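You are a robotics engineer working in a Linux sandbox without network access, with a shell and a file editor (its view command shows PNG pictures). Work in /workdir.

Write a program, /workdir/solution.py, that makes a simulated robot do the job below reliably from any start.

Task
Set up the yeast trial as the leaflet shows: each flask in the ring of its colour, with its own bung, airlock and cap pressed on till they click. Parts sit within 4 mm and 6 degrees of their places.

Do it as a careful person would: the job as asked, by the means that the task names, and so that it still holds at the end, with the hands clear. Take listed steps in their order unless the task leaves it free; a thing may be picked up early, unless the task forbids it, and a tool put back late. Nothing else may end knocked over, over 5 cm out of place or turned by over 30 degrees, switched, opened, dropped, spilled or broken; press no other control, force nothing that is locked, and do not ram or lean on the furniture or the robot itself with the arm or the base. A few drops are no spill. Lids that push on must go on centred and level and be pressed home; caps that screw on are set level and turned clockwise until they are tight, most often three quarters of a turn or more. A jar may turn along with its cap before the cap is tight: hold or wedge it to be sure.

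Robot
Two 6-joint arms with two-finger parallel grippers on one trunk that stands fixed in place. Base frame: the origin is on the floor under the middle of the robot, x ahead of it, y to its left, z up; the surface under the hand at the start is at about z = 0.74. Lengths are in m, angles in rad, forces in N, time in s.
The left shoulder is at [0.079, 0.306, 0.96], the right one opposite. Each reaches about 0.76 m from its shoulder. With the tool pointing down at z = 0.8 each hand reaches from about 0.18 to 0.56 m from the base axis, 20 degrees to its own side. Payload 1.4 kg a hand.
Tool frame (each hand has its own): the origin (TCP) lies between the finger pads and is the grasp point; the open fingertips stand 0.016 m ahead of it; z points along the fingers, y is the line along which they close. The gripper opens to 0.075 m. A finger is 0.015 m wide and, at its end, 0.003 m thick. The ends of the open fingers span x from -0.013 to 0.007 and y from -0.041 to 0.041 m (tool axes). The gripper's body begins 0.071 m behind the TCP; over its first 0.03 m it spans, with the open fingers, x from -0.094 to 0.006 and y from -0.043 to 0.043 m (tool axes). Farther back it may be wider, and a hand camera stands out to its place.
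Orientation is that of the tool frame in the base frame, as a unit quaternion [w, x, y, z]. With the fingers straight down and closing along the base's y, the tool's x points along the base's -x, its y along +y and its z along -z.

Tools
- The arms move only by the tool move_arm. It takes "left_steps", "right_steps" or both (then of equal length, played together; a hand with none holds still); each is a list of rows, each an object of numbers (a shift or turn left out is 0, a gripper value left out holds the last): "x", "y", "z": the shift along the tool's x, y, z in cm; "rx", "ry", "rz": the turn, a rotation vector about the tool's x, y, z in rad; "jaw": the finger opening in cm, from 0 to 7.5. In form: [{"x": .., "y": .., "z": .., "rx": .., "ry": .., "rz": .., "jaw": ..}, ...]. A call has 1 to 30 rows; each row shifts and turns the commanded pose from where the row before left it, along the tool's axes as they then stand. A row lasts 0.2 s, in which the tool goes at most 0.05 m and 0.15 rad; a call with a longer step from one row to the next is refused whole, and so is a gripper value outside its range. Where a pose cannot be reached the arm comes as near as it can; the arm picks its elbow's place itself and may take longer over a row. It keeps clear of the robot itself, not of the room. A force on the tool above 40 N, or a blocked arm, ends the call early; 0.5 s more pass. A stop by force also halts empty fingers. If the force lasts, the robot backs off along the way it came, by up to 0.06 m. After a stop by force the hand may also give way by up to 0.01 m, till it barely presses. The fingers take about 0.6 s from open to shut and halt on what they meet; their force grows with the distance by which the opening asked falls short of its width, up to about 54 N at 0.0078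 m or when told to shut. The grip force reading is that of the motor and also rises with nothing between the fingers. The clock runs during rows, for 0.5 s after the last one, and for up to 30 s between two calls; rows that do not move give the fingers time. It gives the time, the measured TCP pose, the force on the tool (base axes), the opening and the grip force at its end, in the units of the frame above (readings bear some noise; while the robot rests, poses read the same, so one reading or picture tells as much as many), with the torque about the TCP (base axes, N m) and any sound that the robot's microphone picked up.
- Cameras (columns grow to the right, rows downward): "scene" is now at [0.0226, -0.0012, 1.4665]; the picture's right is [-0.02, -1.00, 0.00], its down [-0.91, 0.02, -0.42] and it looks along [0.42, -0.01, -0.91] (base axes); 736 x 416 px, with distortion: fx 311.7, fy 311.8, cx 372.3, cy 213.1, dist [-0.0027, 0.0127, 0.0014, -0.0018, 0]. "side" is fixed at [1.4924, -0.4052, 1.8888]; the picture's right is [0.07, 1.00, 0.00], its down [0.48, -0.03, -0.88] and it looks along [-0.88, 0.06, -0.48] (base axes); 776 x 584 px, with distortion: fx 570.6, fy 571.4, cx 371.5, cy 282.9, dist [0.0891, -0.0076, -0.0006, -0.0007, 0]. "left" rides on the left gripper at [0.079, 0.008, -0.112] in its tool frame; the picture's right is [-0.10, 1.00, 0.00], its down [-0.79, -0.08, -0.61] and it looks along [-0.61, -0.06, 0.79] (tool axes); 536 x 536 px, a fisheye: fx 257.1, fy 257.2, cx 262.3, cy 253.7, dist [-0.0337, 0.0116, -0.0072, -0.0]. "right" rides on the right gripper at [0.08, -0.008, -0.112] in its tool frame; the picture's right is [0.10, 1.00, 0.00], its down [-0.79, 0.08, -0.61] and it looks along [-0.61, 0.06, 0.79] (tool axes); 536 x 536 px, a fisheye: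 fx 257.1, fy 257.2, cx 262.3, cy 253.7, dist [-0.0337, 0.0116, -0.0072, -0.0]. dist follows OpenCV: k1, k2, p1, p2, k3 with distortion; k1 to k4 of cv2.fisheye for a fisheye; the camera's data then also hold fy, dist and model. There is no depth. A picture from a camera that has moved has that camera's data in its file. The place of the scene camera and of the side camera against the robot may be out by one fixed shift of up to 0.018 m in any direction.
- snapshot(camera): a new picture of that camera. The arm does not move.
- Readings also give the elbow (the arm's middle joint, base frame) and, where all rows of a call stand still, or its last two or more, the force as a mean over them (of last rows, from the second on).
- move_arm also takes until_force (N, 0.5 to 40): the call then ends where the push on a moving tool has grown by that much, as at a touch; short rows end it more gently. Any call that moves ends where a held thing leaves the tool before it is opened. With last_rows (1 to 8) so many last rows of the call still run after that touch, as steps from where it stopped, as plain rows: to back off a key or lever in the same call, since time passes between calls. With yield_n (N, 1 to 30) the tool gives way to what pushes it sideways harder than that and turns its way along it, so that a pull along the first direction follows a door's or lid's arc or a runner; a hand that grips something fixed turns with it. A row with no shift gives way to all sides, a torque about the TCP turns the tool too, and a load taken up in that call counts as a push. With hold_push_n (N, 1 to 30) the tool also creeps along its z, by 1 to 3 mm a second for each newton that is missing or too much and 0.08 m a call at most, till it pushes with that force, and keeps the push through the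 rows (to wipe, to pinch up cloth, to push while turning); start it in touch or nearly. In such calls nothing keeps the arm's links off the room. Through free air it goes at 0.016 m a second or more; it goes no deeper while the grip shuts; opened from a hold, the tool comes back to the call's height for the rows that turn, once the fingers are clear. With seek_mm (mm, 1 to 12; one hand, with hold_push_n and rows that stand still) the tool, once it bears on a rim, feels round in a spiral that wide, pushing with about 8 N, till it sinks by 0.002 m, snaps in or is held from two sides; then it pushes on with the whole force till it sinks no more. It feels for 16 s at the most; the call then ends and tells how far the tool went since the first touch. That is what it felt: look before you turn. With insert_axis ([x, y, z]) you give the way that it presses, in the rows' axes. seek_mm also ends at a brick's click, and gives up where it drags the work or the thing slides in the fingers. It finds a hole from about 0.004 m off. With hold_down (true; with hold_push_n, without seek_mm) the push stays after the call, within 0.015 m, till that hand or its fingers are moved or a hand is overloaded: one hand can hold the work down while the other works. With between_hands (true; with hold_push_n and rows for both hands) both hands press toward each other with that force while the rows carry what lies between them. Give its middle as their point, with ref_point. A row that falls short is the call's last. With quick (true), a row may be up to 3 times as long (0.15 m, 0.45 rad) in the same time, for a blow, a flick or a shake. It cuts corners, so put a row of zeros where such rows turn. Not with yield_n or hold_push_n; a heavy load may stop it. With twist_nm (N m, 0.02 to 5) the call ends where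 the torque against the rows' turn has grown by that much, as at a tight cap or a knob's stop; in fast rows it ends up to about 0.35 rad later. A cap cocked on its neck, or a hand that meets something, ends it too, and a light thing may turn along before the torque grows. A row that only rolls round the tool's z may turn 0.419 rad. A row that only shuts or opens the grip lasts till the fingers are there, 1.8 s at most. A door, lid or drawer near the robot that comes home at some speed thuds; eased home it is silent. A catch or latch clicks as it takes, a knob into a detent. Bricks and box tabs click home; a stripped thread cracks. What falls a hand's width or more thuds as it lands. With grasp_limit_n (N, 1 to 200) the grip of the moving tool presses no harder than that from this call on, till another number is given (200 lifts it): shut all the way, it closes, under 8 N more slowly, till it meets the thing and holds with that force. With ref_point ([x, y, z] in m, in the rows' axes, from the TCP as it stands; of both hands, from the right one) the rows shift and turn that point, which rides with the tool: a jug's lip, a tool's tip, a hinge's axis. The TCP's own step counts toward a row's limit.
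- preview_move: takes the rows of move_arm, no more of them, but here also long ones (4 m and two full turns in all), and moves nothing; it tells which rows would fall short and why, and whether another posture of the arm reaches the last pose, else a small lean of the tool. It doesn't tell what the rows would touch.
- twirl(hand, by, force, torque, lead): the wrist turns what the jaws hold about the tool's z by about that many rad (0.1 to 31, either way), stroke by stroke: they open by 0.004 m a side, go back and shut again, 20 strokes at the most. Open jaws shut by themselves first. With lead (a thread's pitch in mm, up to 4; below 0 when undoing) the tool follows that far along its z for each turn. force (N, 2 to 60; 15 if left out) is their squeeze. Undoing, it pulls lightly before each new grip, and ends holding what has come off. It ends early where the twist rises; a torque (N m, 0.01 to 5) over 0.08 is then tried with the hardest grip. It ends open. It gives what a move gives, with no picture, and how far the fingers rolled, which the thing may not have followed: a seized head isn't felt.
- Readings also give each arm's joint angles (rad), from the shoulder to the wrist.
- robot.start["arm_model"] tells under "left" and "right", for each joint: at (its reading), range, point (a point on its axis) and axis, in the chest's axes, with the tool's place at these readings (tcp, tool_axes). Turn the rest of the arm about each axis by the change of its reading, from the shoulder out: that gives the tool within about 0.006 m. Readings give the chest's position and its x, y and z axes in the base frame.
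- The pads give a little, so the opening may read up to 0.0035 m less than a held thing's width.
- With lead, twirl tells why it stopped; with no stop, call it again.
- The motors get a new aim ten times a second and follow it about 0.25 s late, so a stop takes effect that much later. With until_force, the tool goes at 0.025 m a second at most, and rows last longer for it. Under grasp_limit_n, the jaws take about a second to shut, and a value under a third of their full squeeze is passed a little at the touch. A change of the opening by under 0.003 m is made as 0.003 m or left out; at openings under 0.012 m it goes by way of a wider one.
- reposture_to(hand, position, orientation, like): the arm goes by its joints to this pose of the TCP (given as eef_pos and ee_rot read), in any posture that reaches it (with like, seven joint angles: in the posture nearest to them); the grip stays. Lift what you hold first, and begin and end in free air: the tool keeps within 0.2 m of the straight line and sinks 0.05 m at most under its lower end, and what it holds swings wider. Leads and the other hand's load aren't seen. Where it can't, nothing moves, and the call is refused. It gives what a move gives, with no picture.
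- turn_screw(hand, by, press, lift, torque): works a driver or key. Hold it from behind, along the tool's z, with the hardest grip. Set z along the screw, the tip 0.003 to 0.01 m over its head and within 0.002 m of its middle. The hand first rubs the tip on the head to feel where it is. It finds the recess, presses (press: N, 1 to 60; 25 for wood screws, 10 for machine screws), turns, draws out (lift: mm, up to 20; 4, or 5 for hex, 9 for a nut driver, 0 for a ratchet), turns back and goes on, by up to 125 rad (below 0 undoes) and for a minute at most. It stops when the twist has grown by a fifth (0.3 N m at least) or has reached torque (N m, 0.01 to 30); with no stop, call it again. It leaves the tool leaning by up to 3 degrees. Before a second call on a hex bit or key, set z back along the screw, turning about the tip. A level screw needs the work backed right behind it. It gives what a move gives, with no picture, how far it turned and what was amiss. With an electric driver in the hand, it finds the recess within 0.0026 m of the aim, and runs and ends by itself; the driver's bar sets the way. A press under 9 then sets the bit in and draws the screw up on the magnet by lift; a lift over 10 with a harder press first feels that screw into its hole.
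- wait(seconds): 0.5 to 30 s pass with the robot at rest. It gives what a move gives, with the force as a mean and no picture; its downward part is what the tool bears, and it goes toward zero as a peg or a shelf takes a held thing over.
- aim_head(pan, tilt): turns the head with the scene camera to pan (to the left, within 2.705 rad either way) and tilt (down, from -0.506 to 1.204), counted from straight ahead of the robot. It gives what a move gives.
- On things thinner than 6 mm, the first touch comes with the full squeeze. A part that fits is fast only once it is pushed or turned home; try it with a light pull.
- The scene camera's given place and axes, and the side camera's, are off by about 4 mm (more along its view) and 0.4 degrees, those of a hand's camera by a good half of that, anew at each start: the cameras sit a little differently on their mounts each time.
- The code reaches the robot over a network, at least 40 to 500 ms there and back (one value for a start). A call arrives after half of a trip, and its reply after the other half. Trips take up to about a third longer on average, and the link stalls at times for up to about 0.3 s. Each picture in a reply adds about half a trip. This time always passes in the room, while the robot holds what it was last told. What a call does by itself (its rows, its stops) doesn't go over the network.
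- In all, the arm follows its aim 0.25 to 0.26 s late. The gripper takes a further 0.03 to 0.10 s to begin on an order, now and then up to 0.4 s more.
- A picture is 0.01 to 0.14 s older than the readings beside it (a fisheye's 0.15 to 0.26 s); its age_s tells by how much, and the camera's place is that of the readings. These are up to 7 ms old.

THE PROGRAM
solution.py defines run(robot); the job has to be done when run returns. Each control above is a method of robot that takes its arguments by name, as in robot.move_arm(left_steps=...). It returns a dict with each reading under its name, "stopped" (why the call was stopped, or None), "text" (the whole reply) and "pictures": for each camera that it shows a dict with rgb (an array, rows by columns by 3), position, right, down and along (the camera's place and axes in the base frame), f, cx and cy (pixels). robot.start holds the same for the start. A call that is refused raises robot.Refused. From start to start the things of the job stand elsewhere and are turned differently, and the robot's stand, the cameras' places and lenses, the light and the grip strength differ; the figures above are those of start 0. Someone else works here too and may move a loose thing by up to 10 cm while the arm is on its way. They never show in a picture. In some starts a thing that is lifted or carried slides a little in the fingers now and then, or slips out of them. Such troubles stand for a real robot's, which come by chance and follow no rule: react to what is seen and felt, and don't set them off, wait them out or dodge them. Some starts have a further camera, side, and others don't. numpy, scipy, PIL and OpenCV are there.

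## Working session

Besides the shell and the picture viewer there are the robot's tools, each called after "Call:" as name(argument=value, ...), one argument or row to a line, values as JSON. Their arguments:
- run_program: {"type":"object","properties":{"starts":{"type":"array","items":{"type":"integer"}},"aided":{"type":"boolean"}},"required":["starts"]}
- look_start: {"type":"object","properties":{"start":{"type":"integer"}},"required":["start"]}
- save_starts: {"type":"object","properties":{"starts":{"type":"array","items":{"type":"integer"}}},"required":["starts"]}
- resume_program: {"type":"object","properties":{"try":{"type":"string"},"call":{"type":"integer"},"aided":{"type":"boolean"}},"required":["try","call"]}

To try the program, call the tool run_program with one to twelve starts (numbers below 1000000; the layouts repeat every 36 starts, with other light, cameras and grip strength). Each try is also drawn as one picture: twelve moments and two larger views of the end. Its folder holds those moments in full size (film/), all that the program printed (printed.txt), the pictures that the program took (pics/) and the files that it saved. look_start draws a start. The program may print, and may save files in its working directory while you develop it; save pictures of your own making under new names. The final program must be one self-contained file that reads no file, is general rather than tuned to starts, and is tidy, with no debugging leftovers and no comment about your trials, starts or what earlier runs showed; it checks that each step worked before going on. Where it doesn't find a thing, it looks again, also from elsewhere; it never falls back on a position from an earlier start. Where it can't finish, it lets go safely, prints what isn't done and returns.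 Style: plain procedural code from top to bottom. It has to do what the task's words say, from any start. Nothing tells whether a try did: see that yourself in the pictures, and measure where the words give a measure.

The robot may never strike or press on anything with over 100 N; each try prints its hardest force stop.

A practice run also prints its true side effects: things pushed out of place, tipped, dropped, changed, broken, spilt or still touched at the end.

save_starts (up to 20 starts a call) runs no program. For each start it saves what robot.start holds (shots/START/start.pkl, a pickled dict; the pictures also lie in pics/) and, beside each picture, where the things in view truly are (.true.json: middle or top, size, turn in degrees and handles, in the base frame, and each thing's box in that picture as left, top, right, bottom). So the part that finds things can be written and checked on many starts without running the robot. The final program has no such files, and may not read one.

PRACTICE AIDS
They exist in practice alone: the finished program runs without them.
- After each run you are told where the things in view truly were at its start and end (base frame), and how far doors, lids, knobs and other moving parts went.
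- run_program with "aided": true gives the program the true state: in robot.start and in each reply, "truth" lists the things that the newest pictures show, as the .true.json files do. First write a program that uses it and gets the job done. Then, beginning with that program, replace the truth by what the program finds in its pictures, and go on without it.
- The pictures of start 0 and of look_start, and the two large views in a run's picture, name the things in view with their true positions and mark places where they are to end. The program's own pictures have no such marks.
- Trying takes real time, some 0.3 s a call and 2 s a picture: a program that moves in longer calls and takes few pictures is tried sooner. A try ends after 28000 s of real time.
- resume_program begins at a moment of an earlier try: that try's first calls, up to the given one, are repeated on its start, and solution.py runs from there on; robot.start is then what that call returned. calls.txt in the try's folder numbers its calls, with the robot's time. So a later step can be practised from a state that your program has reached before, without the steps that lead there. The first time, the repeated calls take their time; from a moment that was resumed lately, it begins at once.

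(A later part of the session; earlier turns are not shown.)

View /workdir/view/leaf.png

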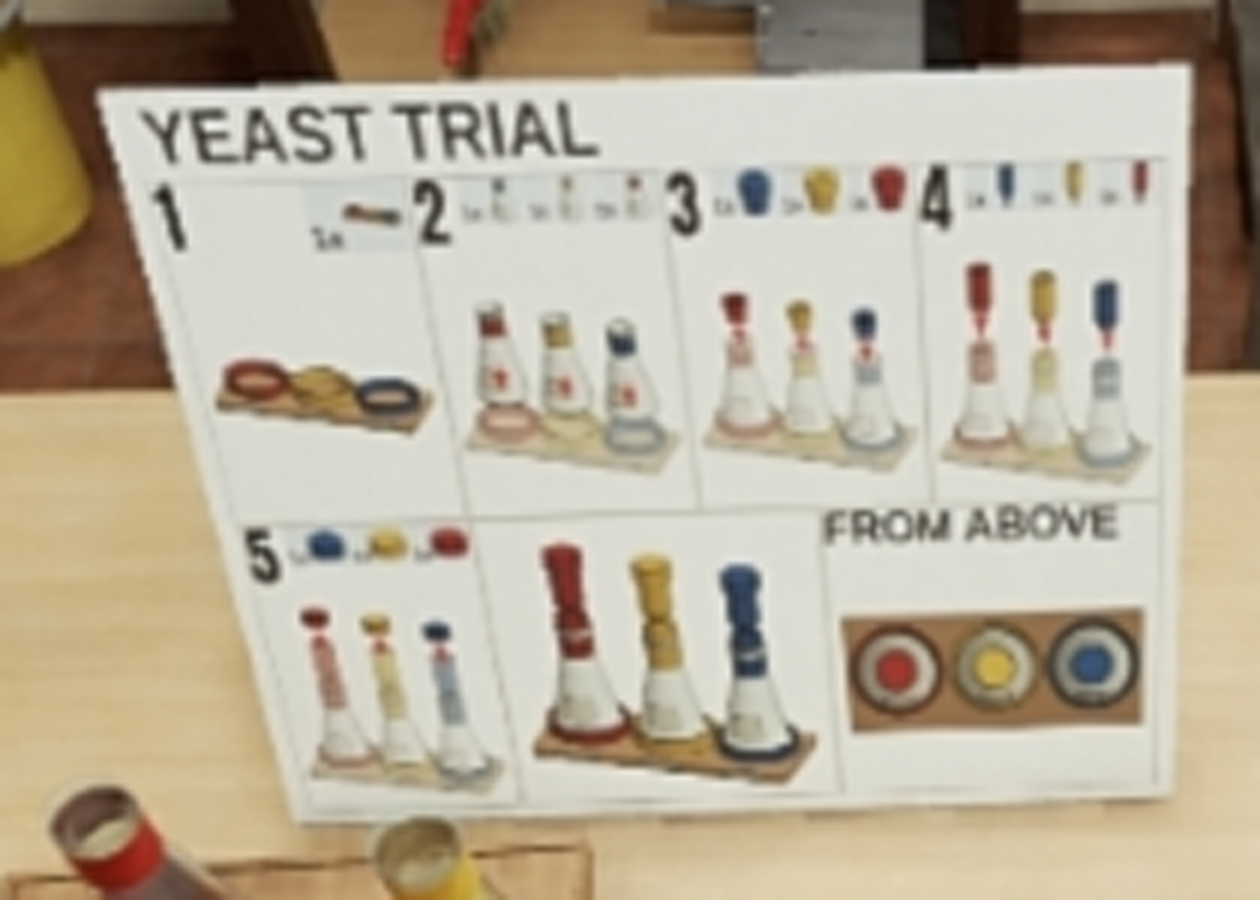

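View /workdir/view/tab.png

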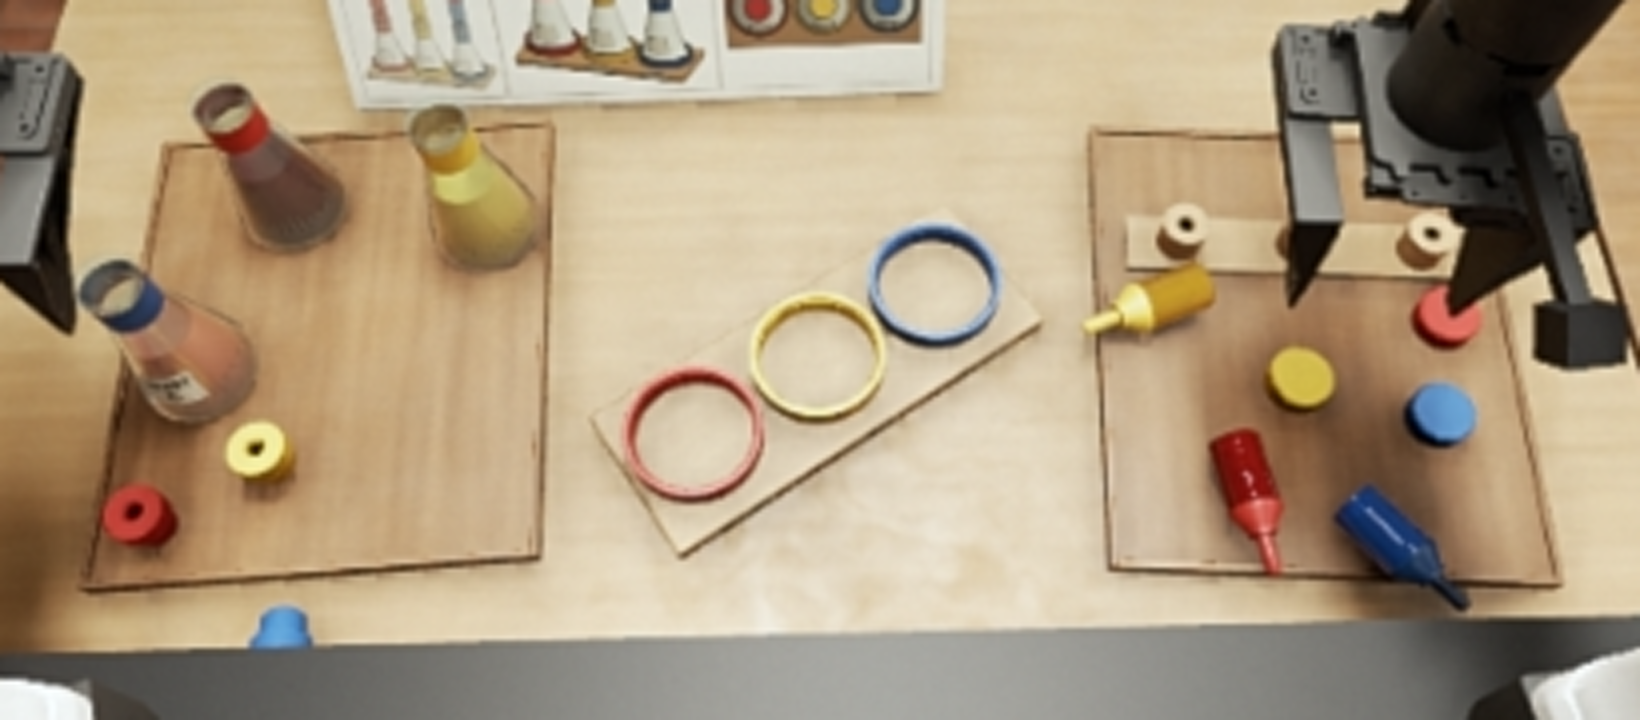

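View /workdir/view/m0.png

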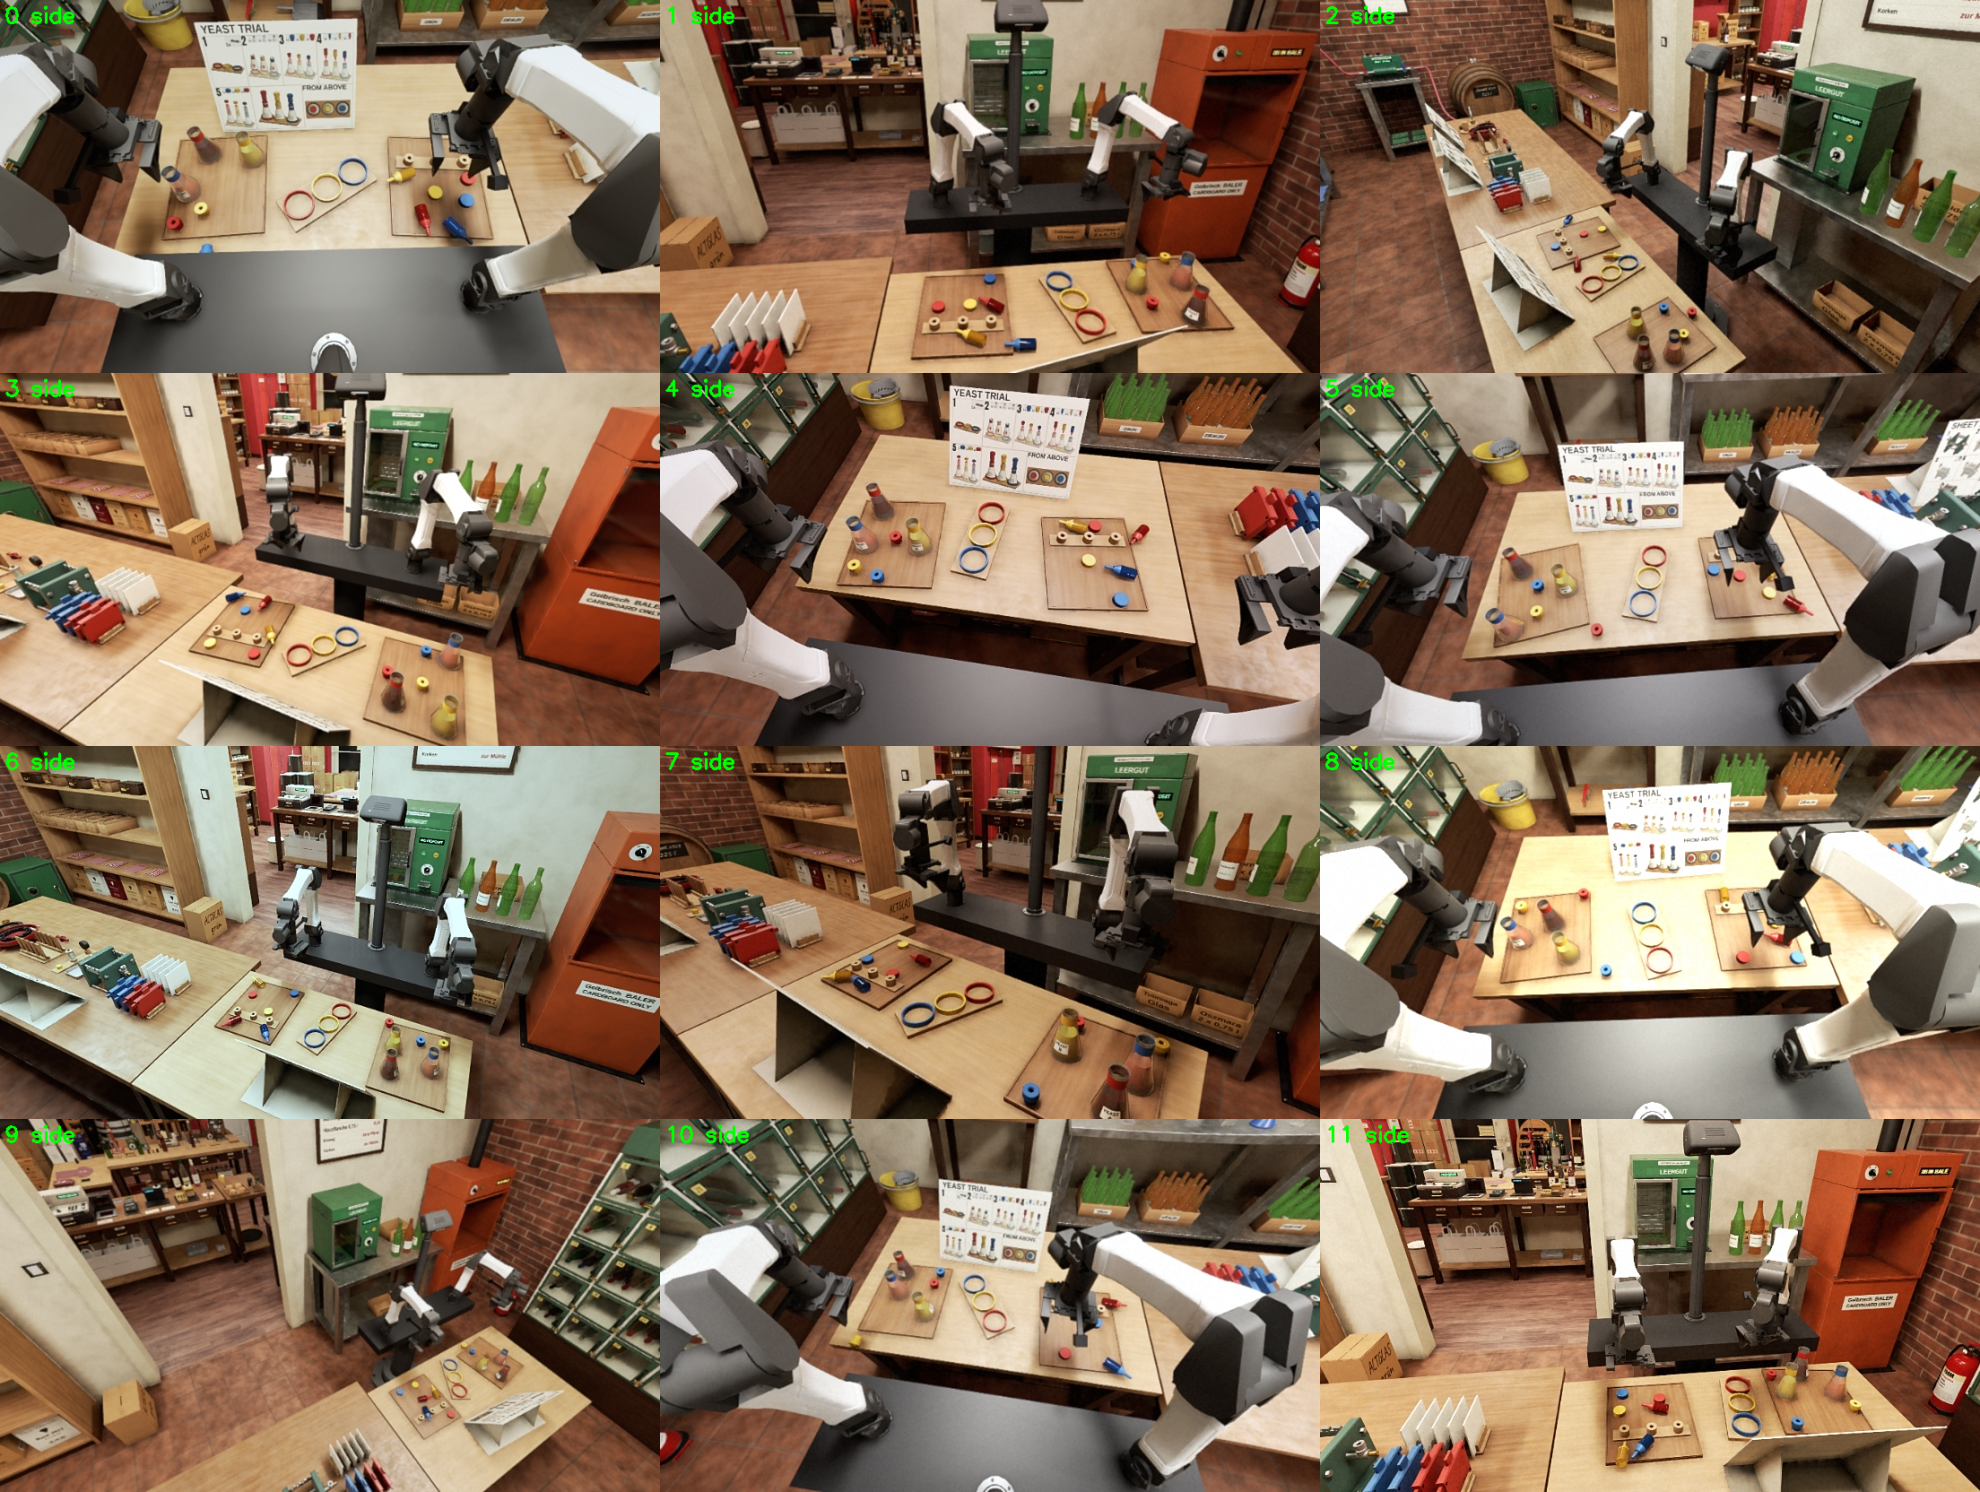

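```bash
cd /workdir; cat > lst.py <<'E'
import pickle, numpy as np, json, glob
def truth(s):
    out={}
    for f in sorted(glob.glob(f'shots/{s}/pics/*.true.json')):
        for t in json.load(open(f))['things']:
            out[(t['name'],tuple(t['centre']))]=t
    return list(out.values())
if __name__=='__main__':
  for s in range(36):
    d=pickle.load(open(f'shots/{s}/start.pkl','rb'))
    p=d['pictures']
    print(s,'cams',{c:(p[c]['rgb'].shape[:2],round(p[c]['f'])) for c in p},'scene',np.round(p['scene']['position'],2), 'side',np.round(p['side']['position'],2) if 'side' in p else None,'L',np.round(d['left_eef_pos'],2),'R',np.round(d['right_eef_pos'],2),d.get('head pan, tilt'))
E
python3 lst.py
```

```text
0 cams {'scene': ((416, 736), 312), 'right': ((536, 536), 257), 'left': ((536, 536), 257), 'side': ((584, 776), 571)} scene [ 0.02 -0.    1.47] side [ 1.49 -0.41  1.89] L [0.3  0.4  0.96] R [ 0.3  -0.26  0.96] [-0.017, 1.136]
1 cams {'scene': ((416, 736), 417), 'right': ((536, 536), 257), 'left': ((536, 536), 257), 'side': ((584, 776), 795)} scene [ 1.36 -0.23  1.58] side [-0.38 -4.    1.77] L [0.26 0.47 0.96] R [ 0.31 -0.13  0.96] None
2 cams {'scene': ((416, 736), 410), 'right': ((536, 536), 257), 'left': ((536, 536), 257), 'side': ((584, 776), 795)} scene [0.98 1.15 1.81] side [-0.25 -3.13  1.61] L [0.25 0.48 0.99] R [ 0.31 -0.14  0.96] None
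3 cams {'scene': ((416, 736), 324), 'right': ((536, 536), 257), 'left': ((536, 536), 257), 'side': ((584, 776), 795)} scene [1.15 0.36 1.54] side [-0.9  -3.36  1.55] L [0.27 0.46 0.96] R [ 0.3  -0.15  1.  ] None
4 cams {'scene': ((416, 736), 324), 'right': ((536, 536), 257), 'left': ((536, 536), 257), 'side': ((584, 776), 568)} scene [0.03 0.01 1.47] side [ 1.6  -0.31  1.96] L [0.26 0.46 0.96] R [ 0.26 -0.46  0.96] [0.145, 1.031]
5 cams {'scene': ((416, 736), 287), 'right': ((536, 536), 257), 'left': ((536, 536), 257), 'side': ((584, 776), 432)} scene [ 0.04 -0.01  1.48] side [0.92 0.58 1.48] L [0.29 0.42 0.99] R [ 0.32 -0.23  0.99] [-0.073, 0.972]
6 cams {'scene': ((416, 736), 366), 'right': ((536, 536), 257), 'left': ((536, 536), 257), 'side': ((584, 776), 795)} scene [1.31 0.37 1.8 ] side [-3.25 -3.32  1.92] L [0.3  0.4  0.96] R [ 0.29 -0.27  0.96] None
7 cams {'scene': ((416, 736), 369), 'right': ((536, 536), 257), 'left': ((536, 536), 257), 'side': ((584, 776), 795)} scene [0.98 0.55 1.32] side [-0.8  -3.31  1.49] L [0.29 0.43 0.96] R [ 0.28 -0.17  1.02] None
8 cams {'scene': ((416, 736), 283), 'right': ((536, 536), 257), 'left': ((536, 536), 257), 'side': ((584, 776), 698)} scene [ 0.03 -0.    1.47] side [1.03 1.06 1.44] L [0.3  0.4  0.96] R [ 0.31 -0.28  0.96] [-0.038, 1.047]
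9 cams {'scene': ((416, 736), 337), 'right': ((536, 536), 257), 'left': ((536, 536), 257), 'side': ((584, 776), 795)} scene [ 1.04 -1.28  2.33] side [-3.93 -3.18  2.3 ] L [0.31 0.39 0.99] R [ 0.32 -0.32  1.01] None
10 cams {'scene': ((416, 736), 258), 'right': ((536, 536), 257), 'left': ((536, 536), 257), 'side': ((584, 776), 400)} scene [0.03 0.01 1.48] side [ 1.2  -0.17  1.87] L [0.26 0.46 0.96] R [ 0.32 -0.11  0.96] [0.145, 1.007]
11 cams {'scene': ((416, 736), 407), 'right': ((536, 536), 257), 'left': ((536, 536), 257), 'side': ((584, 776), 795)} scene [ 1.24 -0.33  1.57] side [-0.82  1.52  1.98] L [0.32 0.1  0.96] R [ 0.4  -0.3   0.96] None
12 cams {'scene': ((416, 736), 328), 'right': ((536, 536), 257), 'left': ((536, 536), 257), 'side': ((584, 776), 572)} scene [ 0.03 -0.    1.47] side [0.73 0.86 1.34] L [0.28 0.43 0.96] R [ 0.33 -0.22  0.99] [-0.044, 1.08]
13 cams {'scene': ((416, 736), 283), 'right': ((536, 536), 257), 'left': ((536, 536), 257), 'side': ((584, 776), 510)} scene [0.03 0.02 1.47] side [0.67 0.93 1.38] L [0.28 0.44 0.96] R [ 0.29 -0.17  1.01] [0.232, 1.075]
14 cams {'scene': ((416, 736), 407), 'right': ((536, 536), 257), 'left': ((536, 536), 257), 'side': ((584, 776), 795)} scene [ 1.51 -0.04  1.88] side [-0.01  1.26  1.76] L [0.27 0.06 0.96] R [ 0.27 -0.58  0.96] None
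15 cams {'scene': ((416, 736), 272), 'right': ((536, 536), 257), 'left': ((536, 536), 257), 'side': ((584, 776), 642)} scene [0.01 0.02 1.46] side [ 1.51 -0.03  1.8 ] L [0.26 0.47 1.  ] R [ 0.26 -0.46  1.  ] [0.4, 1.201]
16 cams {'scene': ((416, 736), 292), 'right': ((536, 536), 257), 'left': ((536, 536), 257), 'side': ((584, 776), 574)} scene [ 0.03 -0.    1.47] side [ 1.67 -0.33  1.71] L [0.29 0.43 0.96] R [ 0.31 -0.24  0.98] [-0.03, 1.04]
17 cams {'scene': ((416, 736), 414), 'right': ((536, 536), 257), 'left': ((536, 536), 257), 'side': ((584, 776), 795)} scene [1.42 0.39 1.73] side [-3.36 -3.15  1.84] L [0.27 0.45 1.01] R [ 0.29 -0.16  0.98] None
18 cams {'scene': ((416, 736), 353), 'right': ((536, 536), 257), 'left': ((536, 536), 257), 'side': ((584, 776), 500)} scene [0.03 0.   1.47] side [ 1.65 -0.57  1.87] L [0.26 0.46 0.96] R [ 0.29 -0.16  1.02] [0.061, 1.045]
19 cams {'scene': ((416, 736), 483), 'right': ((536, 536), 257), 'left': ((536, 536), 257), 'side': ((584, 776), 720)} scene [ 1.64 -1.15  1.89] side [-3.51 -3.02  2.19] L [0.31 0.37 0.96] R [ 0.3  -0.33  0.96] None
20 cams {'scene': ((416, 736), 283), 'right': ((536, 536), 257), 'left': ((536, 536), 257), 'side': ((584, 776), 560)} scene [0.04 0.   1.49] side [ 1.55 -0.35  2.03] L [0.29 0.42 0.96] R [ 0.23 -0.51  1.  ] [0.021, 0.892]
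21 cams {'scene': ((416, 736), 312), 'right': ((536, 536), 257), 'left': ((536, 536), 257), 'side': ((584, 776), 384)} scene [0.03 0.01 1.47] side [1.1  0.2  1.76] L [0.27 0.45 0.96] R [ 0.35 -0.19  0.96] [0.145, 1.031]
22 cams {'scene': ((416, 736), 271), 'right': ((536, 536), 257), 'left': ((536, 536), 257), 'side': ((584, 776), 472)} scene [0.03 0.01 1.48] side [1.23 0.57 1.88] L [0.28 0.44 0.96] R [ 0.28 -0.18  1.01] [0.093, 1.0]
23 cams {'scene': ((416, 736), 346), 'right': ((536, 536), 257), 'left': ((536, 536), 257), 'side': ((584, 776), 697)} scene [ 1.11 -1.15  2.24] side [-3.54 -2.95  2.27] L [0.29 0.41 0.96] R [ 0.22 -0.51  0.96] None
24 cams {'scene': ((416, 736), 361), 'right': ((536, 536), 257), 'left': ((536, 536), 257), 'side': ((584, 776), 421)} scene [1.2  0.41 1.82] side [-2.73 -2.9   1.72] L [0.31 0.38 0.96] R [ 0.34 -0.31  0.96] None
25 cams {'scene': ((416, 736), 348), 'right': ((536, 536), 257), 'left': ((536, 536), 257), 'side': ((584, 776), 401)} scene [0.03 0.01 1.47] side [ 1.13 -0.16  1.82] L [0.31 0.38 0.96] R [ 0.3  -0.26  0.99] [0.093, 1.059]
26 cams {'scene': ((416, 736), 320), 'right': ((536, 536), 257), 'left': ((536, 536), 257), 'side': ((584, 776), 405)} scene [0.03 0.02 1.47] side [0.97 0.56 1.55] L [0.25 0.49 1.  ] R [ 0.32 -0.09  0.96] [0.229, 1.049]
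27 cams {'scene': ((416, 736), 372), 'right': ((536, 536), 257), 'left': ((536, 536), 257), 'side': ((584, 776), 722)} scene [0.76 1.14 1.94] side [-3.28 -3.1   2.29] L [0.29 0.41 1.01] R [ 0.3  -0.26  0.96] None
28 cams {'scene': ((416, 736), 311), 'right': ((536, 536), 257), 'left': ((536, 536), 257), 'side': ((584, 776), 360)} scene [0.9  0.6  1.56] side [-2.79 -2.49  2.27] L [0.27 0.04 0.96] R [ 0.33 -0.22  0.99] None
29 cams {'scene': ((416, 736), 304), 'right': ((536, 536), 257), 'left': ((536, 536), 257), 'side': ((584, 776), 795)} scene [1.07 0.47 1.48] side [-0.72 -3.36  1.49] L [0.28 0.44 0.99] R [ 0.32 -0.23  0.96] None
30 cams {'scene': ((416, 736), 284), 'right': ((536, 536), 257), 'left': ((536, 536), 257), 'side': ((584, 776), 544)} scene [0.03 0.01 1.47] side [ 1.27 -0.01  1.35] L [0.28 0.43 0.96] R [ 0.24 -0.49  1.01] [0.164, 1.079]
31 cams {'scene': ((416, 736), 330), 'right': ((536, 536), 257), 'left': ((536, 536), 257), 'side': ((584, 776), 547)} scene [0.03 0.01 1.48] side [1.33 0.5  1.72] L [0.28 0.44 0.96] R [ 0.24 -0.49  0.96] [0.173, 0.995]
32 cams {'scene': ((416, 736), 382), 'right': ((536, 536), 257), 'left': ((536, 536), 257), 'side': ((584, 776), 619)} scene [ 1.34 -0.65  1.38] side [-3.   -3.04  1.82] L [0.3  0.39 0.96] R [ 0.36 -0.36  0.96] None
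33 cams {'scene': ((416, 736), 262), 'right': ((536, 536), 257), 'left': ((536, 536), 257), 'side': ((584, 776), 410)} scene [ 0.03 -0.    1.47] side [1.   0.12 1.62] L [0.31 0.36 0.96] R [ 0.28 -0.27  1.  ] [-0.014, 1.108]
34 cams {'scene': ((416, 736), 335), 'right': ((536, 536), 257), 'left': ((536, 536), 257), 'side': ((584, 776), 795)} scene [0.98 0.58 1.44] side [-0.58 -3.34  1.45] L [0.28 0.44 0.96] R [ 0.35 -0.18  0.96] None
35 cams {'scene': ((416, 736), 316), 'right': ((536, 536), 257), 'left': ((536, 536), 257), 'side': ((584, 776), 795)} scene [ 1.09 -0.97  2.21] side [-3.25 -3.33  2.04] L [0.3  0.39 0.99] R [ 0.27 -0.29  1.  ] None
```

```bash
cd /workdir; python3 -c "
from lst import *
for s in range(36):
    T=truth(s)
    def f(n): return ' '.join('(%d,%d,%d|%d t%d)'%(t['centre'][0]*1000,t['centre'][1]*1000,t['centre'][2]*1000,t['yaw'],t['tilt']) for t in T if t['name']==n)
    print(s,'C',f('flask carrier'),'F',f('trial flask'),'\n   B',f('bored bung'),'A',f('airlock'),'\n   c',f('dust cap'),'P',f('parts board'), set(t['name'] for t in T)-{'flask carrier','trial flask','bored bung','airlock','dust cap','parts board'} or '')
"
```

```text
0 C (359,10,755|-57 t0) F (489,365,809|149 t0) (471,234,809|74 t0) (367,405,809|-87 t0) 
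   B (262,412,765|-100 t0) (300,348,765|79 t0) (190,324,755|138 t75) A (256,-249,765|-73 t90) (391,-199,765|-78 t90) (222,-334,768|37 t95) 
   c (382,-398,757|-92 t0) (340,-294,757|-112 t0) (315,-378,757|-94 t0) P (374,-307,759|-94 t0) (391,324,746|-87 t0) 
1 C (527,111,755|-166 t0) F (623,442,809|37 t0) (480,331,809|-92 t0) (480,485,809|-159 t0) 
   B (571,338,765|149 t0) (366,487,765|-18 t0) (394,368,765|-172 t0) A (518,-149,765|-36 t91) (634,-214,765|-26 t91) (669,-82,757|-3 t92) 
   c (509,-305,757|98 t0) (512,-209,757|67 t0) (400,-139,757|-107 t0) P (524,-229,759|-93 t0) (504,412,746|-92 t0) 
2 C (521,106,755|-169 t0) F (614,518,809|172 t0) (576,406,809|-50 t0) (522,549,809|-88 t0) 
   B (368,445,756|-117 t0) (455,512,765|-6 t0) (447,379,765|167 t0) A (611,-37,757|160 t92) (461,7,756|-123 t91) (535,-353,756|-42 t92) 
   c (507,-209,757|-11 t0) (418,-196,757|-17 t0) (652,-191,757|26 t0) P (547,-192,759|-93 t0) (545,467,746|-88 t0) 
3 C (508,77,755|139 t0) F (617,341,809|178 t0) (636,483,809|-110 t0) (407,485,810|-93 t1) 
   B (538,306,765|81 t0) (540,413,765|124 t0) (408,409,765|-68 t0) A (404,-239,765|93 t90) (540,-117,767|146 t94) (398,-376,766|159 t81) 
   c (625,-131,757|-116 t0) (644,-300,757|175 t0) (455,-292,757|90 t0) P (530,403,746|-88 t0) (516,-242,759|-83 t0) 
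4 C (561,122,755|172 t0) F (614,459,809|134 t0) (500,302,809|-84 t0) (482,465,809|-84 t0) 
   B (507,377,765|53 t0) (392,460,765|-141 t0) (371,386,765|-124 t0) A (633,-355,756|-125 t92) (640,-151,765|-15 t90) (494,-287,765|173 t91) 
   c (651,-223,757|104 t0) (518,-201,757|-11 t0) (405,-286,757|-49 t0) P (511,386,746|-84 t0) (530,-208,759|-83 t0) {'filter sheet'}
5 C (482,-13,755|165 t0) F (545,406,809|104 t0) (471,250,809|-79 t0) (341,397,809|93 t0) 
   B (317,145,756|140 t0) (382,324,765|161 t0) (475,339,765|23 t0) A (343,-465,768|119 t95) (490,-405,765|119 t91) (611,-364,766|17 t82) 
   c (471,-318,757|146 t0) (400,-394,757|-137 t0) (500,-236,757|-81 t0) P (475,335,746|-79 t0) (490,-344,759|-90 t0) 
6 C (449,-43,755|-12 t0) F (560,255,809|169 t0) (455,241,809|-96 t0) (491,388,809|154 t0) 
   B (345,191,765|32 t0) (365,415,765|-103 t0) (387,331,765|-95 t0) A (611,-421,765|113 t90) (348,-473,765|146 t90) (605,-249,765|150 t90) 
   c (429,-441,757|-119 t0) (491,-313,757|150 t0) (342,-268,757|-142 t0) P (473,315,746|-86 t0) (480,-355,759|-87 t0) 
7 C (454,17,755|-23 t0) F (523,484,809|103 t0) (424,350,809|87 t0) (416,504,809|-87 t0) 
   B (341,343,765|-87 t0) (303,529,765|-167 t0) (583,346,765|84 t0) A (340,-224,765|-179 t91) (560,-352,765|-139 t90) (540,-271,765|-6 t90) 
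   c (445,-233,757|-41 t0) (297,-354,757|76 t0) (436,-374,757|-85 t0) P (441,424,746|-87 t0) (422,-276,759|-88 t0) {'white wine taster'}
8 C (450,-13,755|14 t0) F (509,314,809|-168 t0) (392,250,809|95 t0) (450,408,809|-84 t0) 
   B (623,226,765|-17 t0) (571,431,765|34 t0) (330,130,756|-19 t0) A (424,-414,765|-26 t91) (626,-276,765|87 t90) (612,-452,765|-150 t84) 
   c (362,-293,757|-34 t0) (485,-428,757|35 t0) (355,-463,757|-124 t0) P (478,328,746|-84 t0) (487,-353,759|-88 t0) 
9 C (512,-104,755|150 t0) F (651,142,809|-24 t0) (536,101,809|73 t0) (565,236,809|105 t0) 
   B (499,196,765|18 t0) (362,134,756|102 t0) (429,137,765|-103 t0) A (528,-361,765|-44 t90) (522,-283,765|-92 t90) (608,-425,771|156 t90) 
   c (673,-305,757|-117 t0) (428,-351,757|-43 t0) (419,-460,757|-118 t0) P (544,-384,759|-92 t0) (530,194,746|-81 t0) 
10 C (511,122,755|34 t0) F (604,460,809|-100 t0) (431,328,809|18 t0) (507,454,809|-176 t0) 
   B (557,327,765|-159 t0) (290,523,756|86 t90) (617,320,765|136 t0) A (570,-356,768|-3 t90) (600,-132,765|124 t82) (317,-335,768|121 t95) 
   c (349,-174,757|-80 t0) (594,-219,757|35 t0) (484,-285,757|5 t0) P (466,-223,759|-88 t0) (496,414,746|-89 t0) 
11 C (376,63,755|-10 t0) F (250,323,809|144 t0) (335,239,809|-99 t0) (360,402,809|-99 t0) 
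   B (252,219,765|173 t0) (437,419,765|131 t0) (489,200,765|44 t0) A (361,-218,765|-22 t91) (531,-325,766|-126 t80) (520,-274,765|-134 t91) 
   c (317,-196,757|78 t0) (360,-330,757|-79 t0) (278,-317,757|179 t0) P (392,-237,759|-91 t0) (367,317,746|-99 t0) {'leaflet'}
12 C (426,20,755|-8 t0) F (522,334,809|173 t0) (474,228,809|93 t1) (422,414,809|-98 t0) 
   B (358,265,765|142 t0) (401,342,765|-95 t0) (297,370,765|94 t0) A (424,-386,766|108 t84) (507,-129,757|136 t92) (313,-418,769|87 t96) 
   c (347,-184,757|30 t0) (321,-323,757|-13 t0) (445,-271,757|106 t0) P (435,-287,759|-90 t0) (430,330,746|-98 t0) 
13 C (446,33,755|19 t0) F (553,407,809|137 t0) (433,261,809|97 t0) (385,388,809|-140 t0) 
   B (331,549,756|-107 t0) (312,251,765|-4 t0) (522,281,765|120 t0) A (575,-458,756|-49 t91) (368,-215,765|58 t91) (582,-69,756|41 t90) 
   c (553,-235,757|-127 t0) (306,-293,757|-18 t0) (300,-189,757|-16 t0) P (438,350,746|-93 t0) (425,-229,759|-93 t0) 
14 C (522,-2,755|-155 t0) F (641,281,809|147 t0) (526,210,809|-91 t0) (527,374,809|-91 t0) 
   B (447,203,765|-138 t0) (645,189,765|158 t0) (407,341,765|-59 t0) A (568,-448,771|130 t93) (405,-240,765|-22 t90) (372,-526,756|42 t91) 
   c (520,-264,757|1 t0) (547,-370,757|11 t0) (649,-447,757|-129 t0) P (525,-334,759|-93 t0) (546,291,746|-91 t0) {'filter sheet'}
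15 C (355,97,755|-113 t0) F (517,505,809|-141 t0) (407,331,809|-88 t0) (402,495,809|-88 t0) 
   B (287,398,765|-71 t0) (292,490,765|-135 t0) (485,329,765|-36 t0) A (506,-264,771|-64 t92) (529,-126,765|-158 t85) (242,-167,757|-155 t65) 
   c (434,-140,757|-117 t0) (321,-311,757|-108 t0) (548,-185,757|29 t0) P (424,414,746|-88 t0) (434,-223,759|-87 t0) {'filter sheet'}
16 C (495,6,755|70 t0) F (589,280,809|-165 t0) (365,378,809|-111 t0) (479,395,809|-84 t0) 
   B (531,469,765|-83 t0) (594,452,765|75 t0) (405,234,765|111 t0) A (307,-358,765|179 t90) (467,-265,765|119 t91) (579,-400,765|-116 t90) 
   c (468,-221,757|126 t0) (333,-276,757|128 t0) (422,-376,757|-109 t0) P (450,-295,759|-90 t0) (487,350,746|-83 t0) 
17 C (483,27,755|156 t0) F (527,431,809|-90 t0) (567,338,809|107 t1) (379,523,809|-16 t0) 
   B (563,507,765|-40 t0) (452,427,765|168 t0) (485,330,765|-45 t0) A (619,-174,765|167 t90) (506,-384,766|-171 t82) (629,-279,765|128 t85) 
   c (374,-231,757|9 t0) (442,-180,757|-93 t0) (493,-268,757|66 t0) P (457,431,746|-90 t0) (499,-271,759|-89 t0) 
18 C (478,43,755|-153 t0) F (571,520,809|-14 t0) (469,419,809|-13 t0) (471,516,809|-94 t0) 
   B (568,439,765|-58 t0) (290,507,755|-75 t75) (613,348,765|-61 t0) A (519,-288,765|128 t91) (509,-178,765|167 t90) (376,-517,756|-99 t91) 
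   c (616,-215,757|72 t0) (376,-135,757|-157 t0) (405,-266,757|-180 t0) P (486,433,746|-94 t0) (497,-239,759|-91 t0) 
19 C (472,-62,755|-2 t0) F (585,304,809|128 t0) (533,146,809|3 t0) (482,265,809|4 t0) 
   B (302,102,755|-107 t75) (355,335,765|-29 t0) (362,259,765|157 t0) A (363,-478,765|-48 t90) (389,-315,765|-80 t91) (510,-311,765|-100 t90) 
   c (354,-439,757|-48 t0) (612,-503,757|-86 t0) (468,-513,757|160 t0) P (488,-406,759|-96 t0) (498,240,746|-89 t0) 
20 C (594,-1,755|78 t0) F (584,246,809|-49 t0) (484,227,809|-88 t0) (565,406,809|1 t0) 
   B (385,402,765|-154 t0) (499,341,765|102 t0) (448,406,765|-83 t0) A (650,-264,765|-139 t90) (498,-318,765|-164 t90) (632,-463,765|169 t84) 
   c (453,-227,757|-165 t0) (517,-399,757|7 t0) (421,-416,757|-128 t0) P (502,309,746|-88 t0) (525,-337,759|-96 t0) 
21 C (459,149,755|-173 t0) F (558,406,809|64 t0) (420,303,809|-100 t0) (465,470,809|-95 t0) 
   B (551,295,765|37 t0) (375,493,765|-64 t0) (351,367,765|-5 t0) A (566,-370,765|-174 t91) (490,-209,765|-54 t91) (440,-261,765|85 t91) 
   c (461,-359,757|104 t0) (365,-321,757|-30 t0) (366,-225,757|-20 t0) P (474,-271,759|-98 t0) (478,386,746|-95 t0) 
22 C (505,2,755|6 t0) F (553,277,809|-180 t0) (450,245,809|-85 t0) (435,408,809|-85 t0) 
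   B (433,332,765|-80 t0) (325,405,765|-112 t0) (319,338,765|-49 t0) A (604,-306,765|-160 t91) (452,-227,765|-2 t90) (575,-396,765|143 t91) 
   c (418,-216,757|-95 t0) (344,-195,757|-96 t0) (409,-281,757|-13 t0) P (463,328,746|-85 t0) (466,-297,759|-95 t0) 
23 C (471,-7,755|-163 t0) F (570,349,809|121 t0) (469,187,809|-101 t0) (463,363,809|-99 t0) 
   B (574,241,765|-48 t0) (579,162,765|142 t0) (354,326,765|151 t0) A (444,-299,765|-45 t90) (403,-423,765|-141 t91) (406,-293,765|123 t91) 
   c (610,-318,757|46 t0) (458,-441,757|-175 t0) (503,-286,757|82 t0) P (469,279,746|-99 t0) (481,-375,759|-97 t0) {'filter sheet'}
24 C (417,-80,755|17 t0) F (542,212,809|103 t0) (413,98,809|-92 t0) (418,262,809|-92 t0) 
   B (320,292,765|128 t0) (575,121,765|-174 t0) (309,108,765|164 t0) A (301,-519,765|-75 t86) (468,-273,762|12 t98) (429,-346,765|-1 t91) 
   c (300,-314,757|-51 t0) (422,-463,757|-177 t0) (555,-361,757|-43 t0) P (425,-421,759|-95 t0) (435,180,746|-92 t0) {'rose wine taster'}
25 C (399,-87,755|-17 t0) F (517,412,809|161 t0) (432,257,809|-89 t0) (413,353,809|87 t0) 
   B (311,276,765|-15 t0) (424,430,765|60 t0) (556,273,765|-96 t0) A (516,-491,765|-61 t84) (544,-268,765|164 t91) (478,-328,771|90 t90) 
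   c (384,-430,757|82 t0) (395,-365,757|-10 t0) (544,-372,757|-138 t0) P (450,339,746|-89 t0) (414,-370,759|-96 t0) 
26 C (430,121,755|52 t0) F (535,375,809|28 t0) (553,524,809|78 t0) (460,542,809|4 t0) 
   B (336,380,765|-89 t0) (266,521,756|-14 t0) (341,432,765|6 t0) A (466,-181,765|33 t91) (333,-231,765|-60 t91) (523,-295,798|-106 t0) 
   c (401,-285,757|59 t0) (400,-157,757|2 t0) (460,-94,757|88 t0) P (444,-203,759|-91 t0) (440,456,746|-89 t0) 
27 C (407,31,755|-106 t0) F (524,301,809|3 t0) (432,267,809|-90 t0) (429,412,809|-102 t0) 
   B (348,406,765|-50 t0) (573,427,765|82 t0) (341,320,765|-70 t0) A (344,-182,765|-103 t91) (591,-68,756|-58 t90) (505,-532,756|-116 t90) 
   c (596,-342,757|83 t0) (368,-388,757|-110 t0) (489,-373,757|-88 t0) P (485,-287,759|-90 t0) (452,349,746|-90 t0) 
28 C (527,-47,755|-178 t0) F (639,329,809|-134 t0) (481,152,809|5 t0) (529,257,809|14 t0) 
   B (679,188,765|70 t0) (408,179,765|-93 t0) (336,249,755|136 t75) A (675,-345,769|-103 t95) (522,-376,765|138 t90) (433,-526,757|15 t91) 
   c (411,-366,757|-16 t0) (410,-271,757|-49 t0) (526,-288,757|87 t0) P (519,-362,759|-95 t0) (537,246,746|-89 t0) 
29 C (507,39,755|-107 t0) F (582,382,809|-88 t0) (521,286,809|20 t0) (445,471,809|-81 t1) 
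   B (378,343,765|44 t0) (567,470,765|-47 t0) (653,400,765|157 t0) A (516,-260,765|7 t90) (424,-479,756|117 t91) (536,-177,765|-29 t85) 
   c (655,-283,757|114 t0) (422,-287,757|-44 t0) (651,-362,757|-140 t0) P (522,-288,759|-92 t0) (512,379,746|-88 t0) 
30 C (458,13,755|153 t0) F (548,258,809|131 t0) (449,259,809|-93 t0) (457,423,809|-93 t0) 
   B (338,236,765|117 t0) (536,410,765|112 t0) (351,332,765|2 t0) A (441,-244,765|-87 t90) (578,-310,765|12 t91) (599,-406,765|41 t90) 
   c (451,-278,757|13 t0) (595,-213,757|67 t0) (376,-348,757|-111 t0) P (473,340,746|-93 t0) (482,-334,759|-81 t0) {'filter sheet'}
31 C (488,94,755|-87 t0) F (560,444,809|108 t0) (434,319,809|-94 t0) (417,472,809|139 t0) 
   B (340,379,765|113 t0) (520,339,765|-159 t0) (577,352,765|-180 t0) A (593,-344,765|158 t90) (492,-221,765|-105 t90) (510,-338,765|160 t90) 
   c (429,-335,757|77 t0) (370,-367,757|100 t0) (611,-254,757|92 t0) P (459,399,746|-94 t0) {'filter sheet'}
32 C (415,-77,755|-19 t0) F (520,320,809|180 t0) (405,192,809|-97 t0) (426,355,809|-97 t0) 
   B (322,209,765|-97 t0) (311,463,756|-1 t90) (485,243,765|148 t0) A (338,-350,765|13 t90) (276,-381,769|10 t96) (327,-283,765|85 t90) 
   c (367,-413,757|108 t0) (426,-340,757|-128 t0) (548,-315,757|-47 t0) P (434,-351,759|-91 t0) (435,271,746|-97 t0) {'white wine taster'}
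33 C (320,-54,755|123 t0) F (468,325,809|50 t0) (390,204,809|101 t0) (367,330,809|-92 t0) 
   B (257,181,765|-81 t0) (282,363,765|53 t0) (242,250,765|161 t0) A (510,-307,765|-135 t90) (488,-464,765|118 t90) (233,-405,765|-68 t85) 
   c (302,-288,757|63 t0) (261,-499,757|99 t0) (318,-359,757|119 t0) P (384,248,746|-92 t0) (373,-393,759|-87 t0) 
34 C (498,30,755|-39 t0) F (624,394,809|71 t0) (633,283,809|128 t0) (496,440,809|-91 t0) 
   B (407,461,765|22 t0) (545,258,765|-111 t0) (491,368,765|-11 t0) A (510,-361,765|73 t91) (378,-217,765|54 t82) (621,-245,766|-30 t78) 
   c (442,-175,757|126 t0) (636,-372,757|-68 t0) (401,-316,757|81 t0) P (511,-283,759|-89 t0) (515,358,746|-91 t0) 
35 C (515,-58,755|134 t0) F (534,242,809|-91 t0) (437,190,809|172 t0) (427,329,809|-54 t0) 
   B (559,170,765|2 t0) (540,319,765|161 t0) (330,231,765|31 t0) A (607,-444,765|133 t84) (434,-373,765|115 t91) (595,-335,765|-150 t91) 
   c (372,-269,757|60 t0) (369,-401,757|-26 t0) (471,-439,757|-89 t0) P (464,243,746|-91 t0) (476,-366,759|-87 t0) 
```

```bash
cd /workdir; cat shots/0/pics/000_right.true.json | python3 -c "
import json,sys
for t in json.load(sys.stdin)['things']: print(t)"; cat > cam.py <<'E'
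import numpy as np
from scipy.spatial.transform import Rotation as Rot
def camR(p): 
    M=np.array([p['right'],p['down'],p['along']],float).T
    U,_,V=np.linalg.svd(M); return U@V
def proj_c(p,X):
    X=np.atleast_2d(X); k=p['dist']
    if p['model']=='fisheye':
        r=np.hypot(X[:,0],X[:,1]); th=np.arctan2(r,X[:,2]); t2=th*th
        td=th*(1+t2*(k[0]+t2*(k[1]+t2*(k[2]+t2*k[3])))); s=td/np.maximum(r,1e-12)
        return np.c_[p['f']*X[:,0]*s+p['cx'],p['fy']*X[:,1]*s+p['cy']]
    x=X[:,0]/X[:,2]; y=X[:,1]/X[:,2]; r2=x*x+y*y; g=1+r2*(k[0]+r2*(k[1]+r2*k[4]))
    return np.c_[p['f']*(x*g+2*k[2]*x*y+k[3]*(r2+2*x*x))+p['cx'],p['fy']*(y*g+k[2]*(r2+2*y*y)+2*k[3]*x*y)+p['cy']]
def proj(p,X,R=None,t=None):
    R=camR(p) if R is None else R; t=np.array(p['position']) if t is None else t
    return proj_c(p,(np.atleast_2d(X)-t)@R)
E
cat > pnp0.py <<'E'
import pickle, json, numpy as np
from cam import *
from scipy.optimize import least_squares
S=np.array([[a,b,c] for a in(-.5,.5) for b in(-.5,.5) for c in(-.5,.5)])
def corners(t):
    return (S*t['size'])@Rot.from_euler('z',t['yaw'],degrees=True).as_matrix().T+t['centre']
def fit(p,things,verbose=False):
    H,W=p['rgb'].shape[:2] if 'rgb' in p else (536,536)
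    ts=[t for t in things if t['tilt']==0 and t['name'] in('trial flask','bored bung','dust cap','flask carrier') and t['box'][0]>2 and t['box'][1]>2 and t['box'][2]<W-3 and t['box'][3]<H-3]
    if len(ts)<3: return None
    R0=camR(p); t0=np.array(p['position'])
    def res(x):
        R=Rot.from_rotvec(x[:3]).as_matrix()@R0; o=[]
        for t in ts:
            u=proj(p,corners(t),R,t0+x[3:]); o+=list(np.r_[u.min(0),u.max(0)]-t['box'])
        return np.array(o)
    r=least_squares(res,np.zeros(6),loss='soft_l1')
    if verbose:
        for t,e in zip(ts,r.fun.reshape(-1,4)): print(t['name'],e.round(1))
    return r.x,np.sqrt(np.mean(r.fun**2)),len(ts)
if __name__=='__main__':
  for s in range(12):
    d=pickle.load(open(f'shots/{s}/start.pkl','rb'))
    for c in ['left','right','scene']:
        f=fit(d['pictures'][c],json.load(open(f'shots/{s}/pics/000_{c}.true.json'))['things'],s==0 and c=='right')
        if f: print(s,c,np.degrees(f[0][:3]).round(1),(f[0][3:]*1000).round(1),round(f[1],2),f[2])
E
python3 pnp0.py
```

```text
{'name': 'flask carrier', 'centre': [0.359, 0.01, 0.755], 'size': [0.28, 0.11, 0.03], 'yaw': -57.0, 'tilt': 0, 'foot_top_z': [0.74, 0.77], 'box': [329, 110, 490, 262]}
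{'name': 'trial flask', 'centre': [0.489, 0.365, 0.809], 'size': [0.072, 0.072, 0.12], 'yaw': 149.0, 'tilt': 0, 'foot_top_z': [0.749, 0.869], 'box': [491, 250, 529, 305]}
{'name': 'trial flask', 'centre': [0.471, 0.234, 0.809], 'size': [0.072, 0.072, 0.12], 'yaw': 74.0, 'tilt': 0, 'foot_top_z': [0.749, 0.869], 'box': [463, 242, 511, 305]}
{'name': 'trial flask', 'centre': [0.367, 0.405, 0.809], 'size': [0.072, 0.072, 0.12], 'yaw': -87.0, 'tilt': 0, 'foot_top_z': [0.749, 0.869], 'box': [515, 207, 542, 250]}
{'name': 'bored bung', 'centre': [0.262, 0.412, 0.765], 'size': [0.034, 0.032, 0.032], 'yaw': -100.0, 'tilt': 0, 'foot_top_z': [0.749, 0.781], 'box': [535, 185, 538, 192]}
{'name': 'airlock', 'centre': [0.256, -0.249, 0.765], 'size': [0.032, 0.032, 0.086], 'yaw': -73.0, 'tilt': 90, 'foot_top_z': [0.749, 0.781], 'box': [251, 84, 284, 156]}
{'name': 'dust cap', 'centre': [0.382, -0.398, 0.757], 'size': [0.04, 0.04, 0.016], 'yaw': -92.0, 'tilt': 0, 'foot_top_z': [0.749, 0.765], 'box': [147, 195, 176, 226]}
{'name': 'bored bung', 'centre': [0.3, 0.348, 0.765], 'size': [0.034, 0.032, 0.032], 'yaw': 79.0, 'tilt': 0, 'foot_top_z': [0.749, 0.781], 'box': [521, 190, 537, 212]}
{'name': 'airlock', 'centre': [0.391, -0.199, 0.765], 'size': [0.032, 0.032, 0.086], 'yaw': -78.0, 'tilt': 90, 'foot_top_z': [0.749, 0.781], 'box': [266, 206, 331, 238]}
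{'name': 'dust cap', 'centre': [0.34, -0.294, 0.757], 'size': [0.04, 0.04, 0.016], 'yaw': -112.0, 'tilt': 0, 'foot_top_z': [0.749, 0.765], 'box': [214, 165, 246, 197]}
{'name': 'bored bung', 'centre': [0.19, 0.324, 0.755], 'size': [0.034, 0.032, 0.032], 'yaw': 138.0, 'tilt': 75, 'foot_top_z': [0.731, 0.78], 'box': [527, 150, 531, 159]}
{'name': 'airlock', 'centre': [0.222, -0.334, 0.768], 'size': [0.032, 0.032, 0.086], 'yaw': 37.0, 'tilt': 95, 'foot_top_z': [0.749, 0.788], 'box': [155, 61, 230, 134]}
{'name': 'dust cap', 'centre': [0.315, -0.378, 0.757], 'size': [0.04, 0.04, 0.016], 'yaw': -94.0, 'tilt': 0, 'foot_top_z': [0.749, 0.765], 'box': [149, 149, 184, 183]}
{'name': 'parts board', 'centre': [0.374, -0.307, 0.759], 'size': [0.27, 0.32, 0.039], 'yaw': -94.0, 'tilt': 0, 'foot_top_z': [0.74, 0.779], 'box': [103, 80, 348, 287]}
{'name': 'parts board', 'centre': [0.391, 0.324, 0.746], 'size': [0.27, 0.32, 0.013], 'yaw': -87.0, 'tilt': 0, 'foot_top_z': [0.74, 0.753], 'box': [435, 128, 542, 286]}Traceback (most recent call last):
  File "/workdir/pnp0.py", line 25, in <module>
    f=fit(d['pictures'][c],json.load(open(f'shots/{s}/pics/000_{c}.true.json'))['things'],s==0 and c=='right')
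  File "/workdir/pnp0.py", line 9, in fit
    ts=[t for t in things if t['tilt']==0 and t['name'] in('trial flask','bored bung','dust cap','flask carrier') and t['box'][0]>2 and t['box'][1]>2 and t['box'][2]<W-3 and t['box'][3]<H-3]
                                                                                                                      ~^^^^^^^
KeyError: 'box'
```

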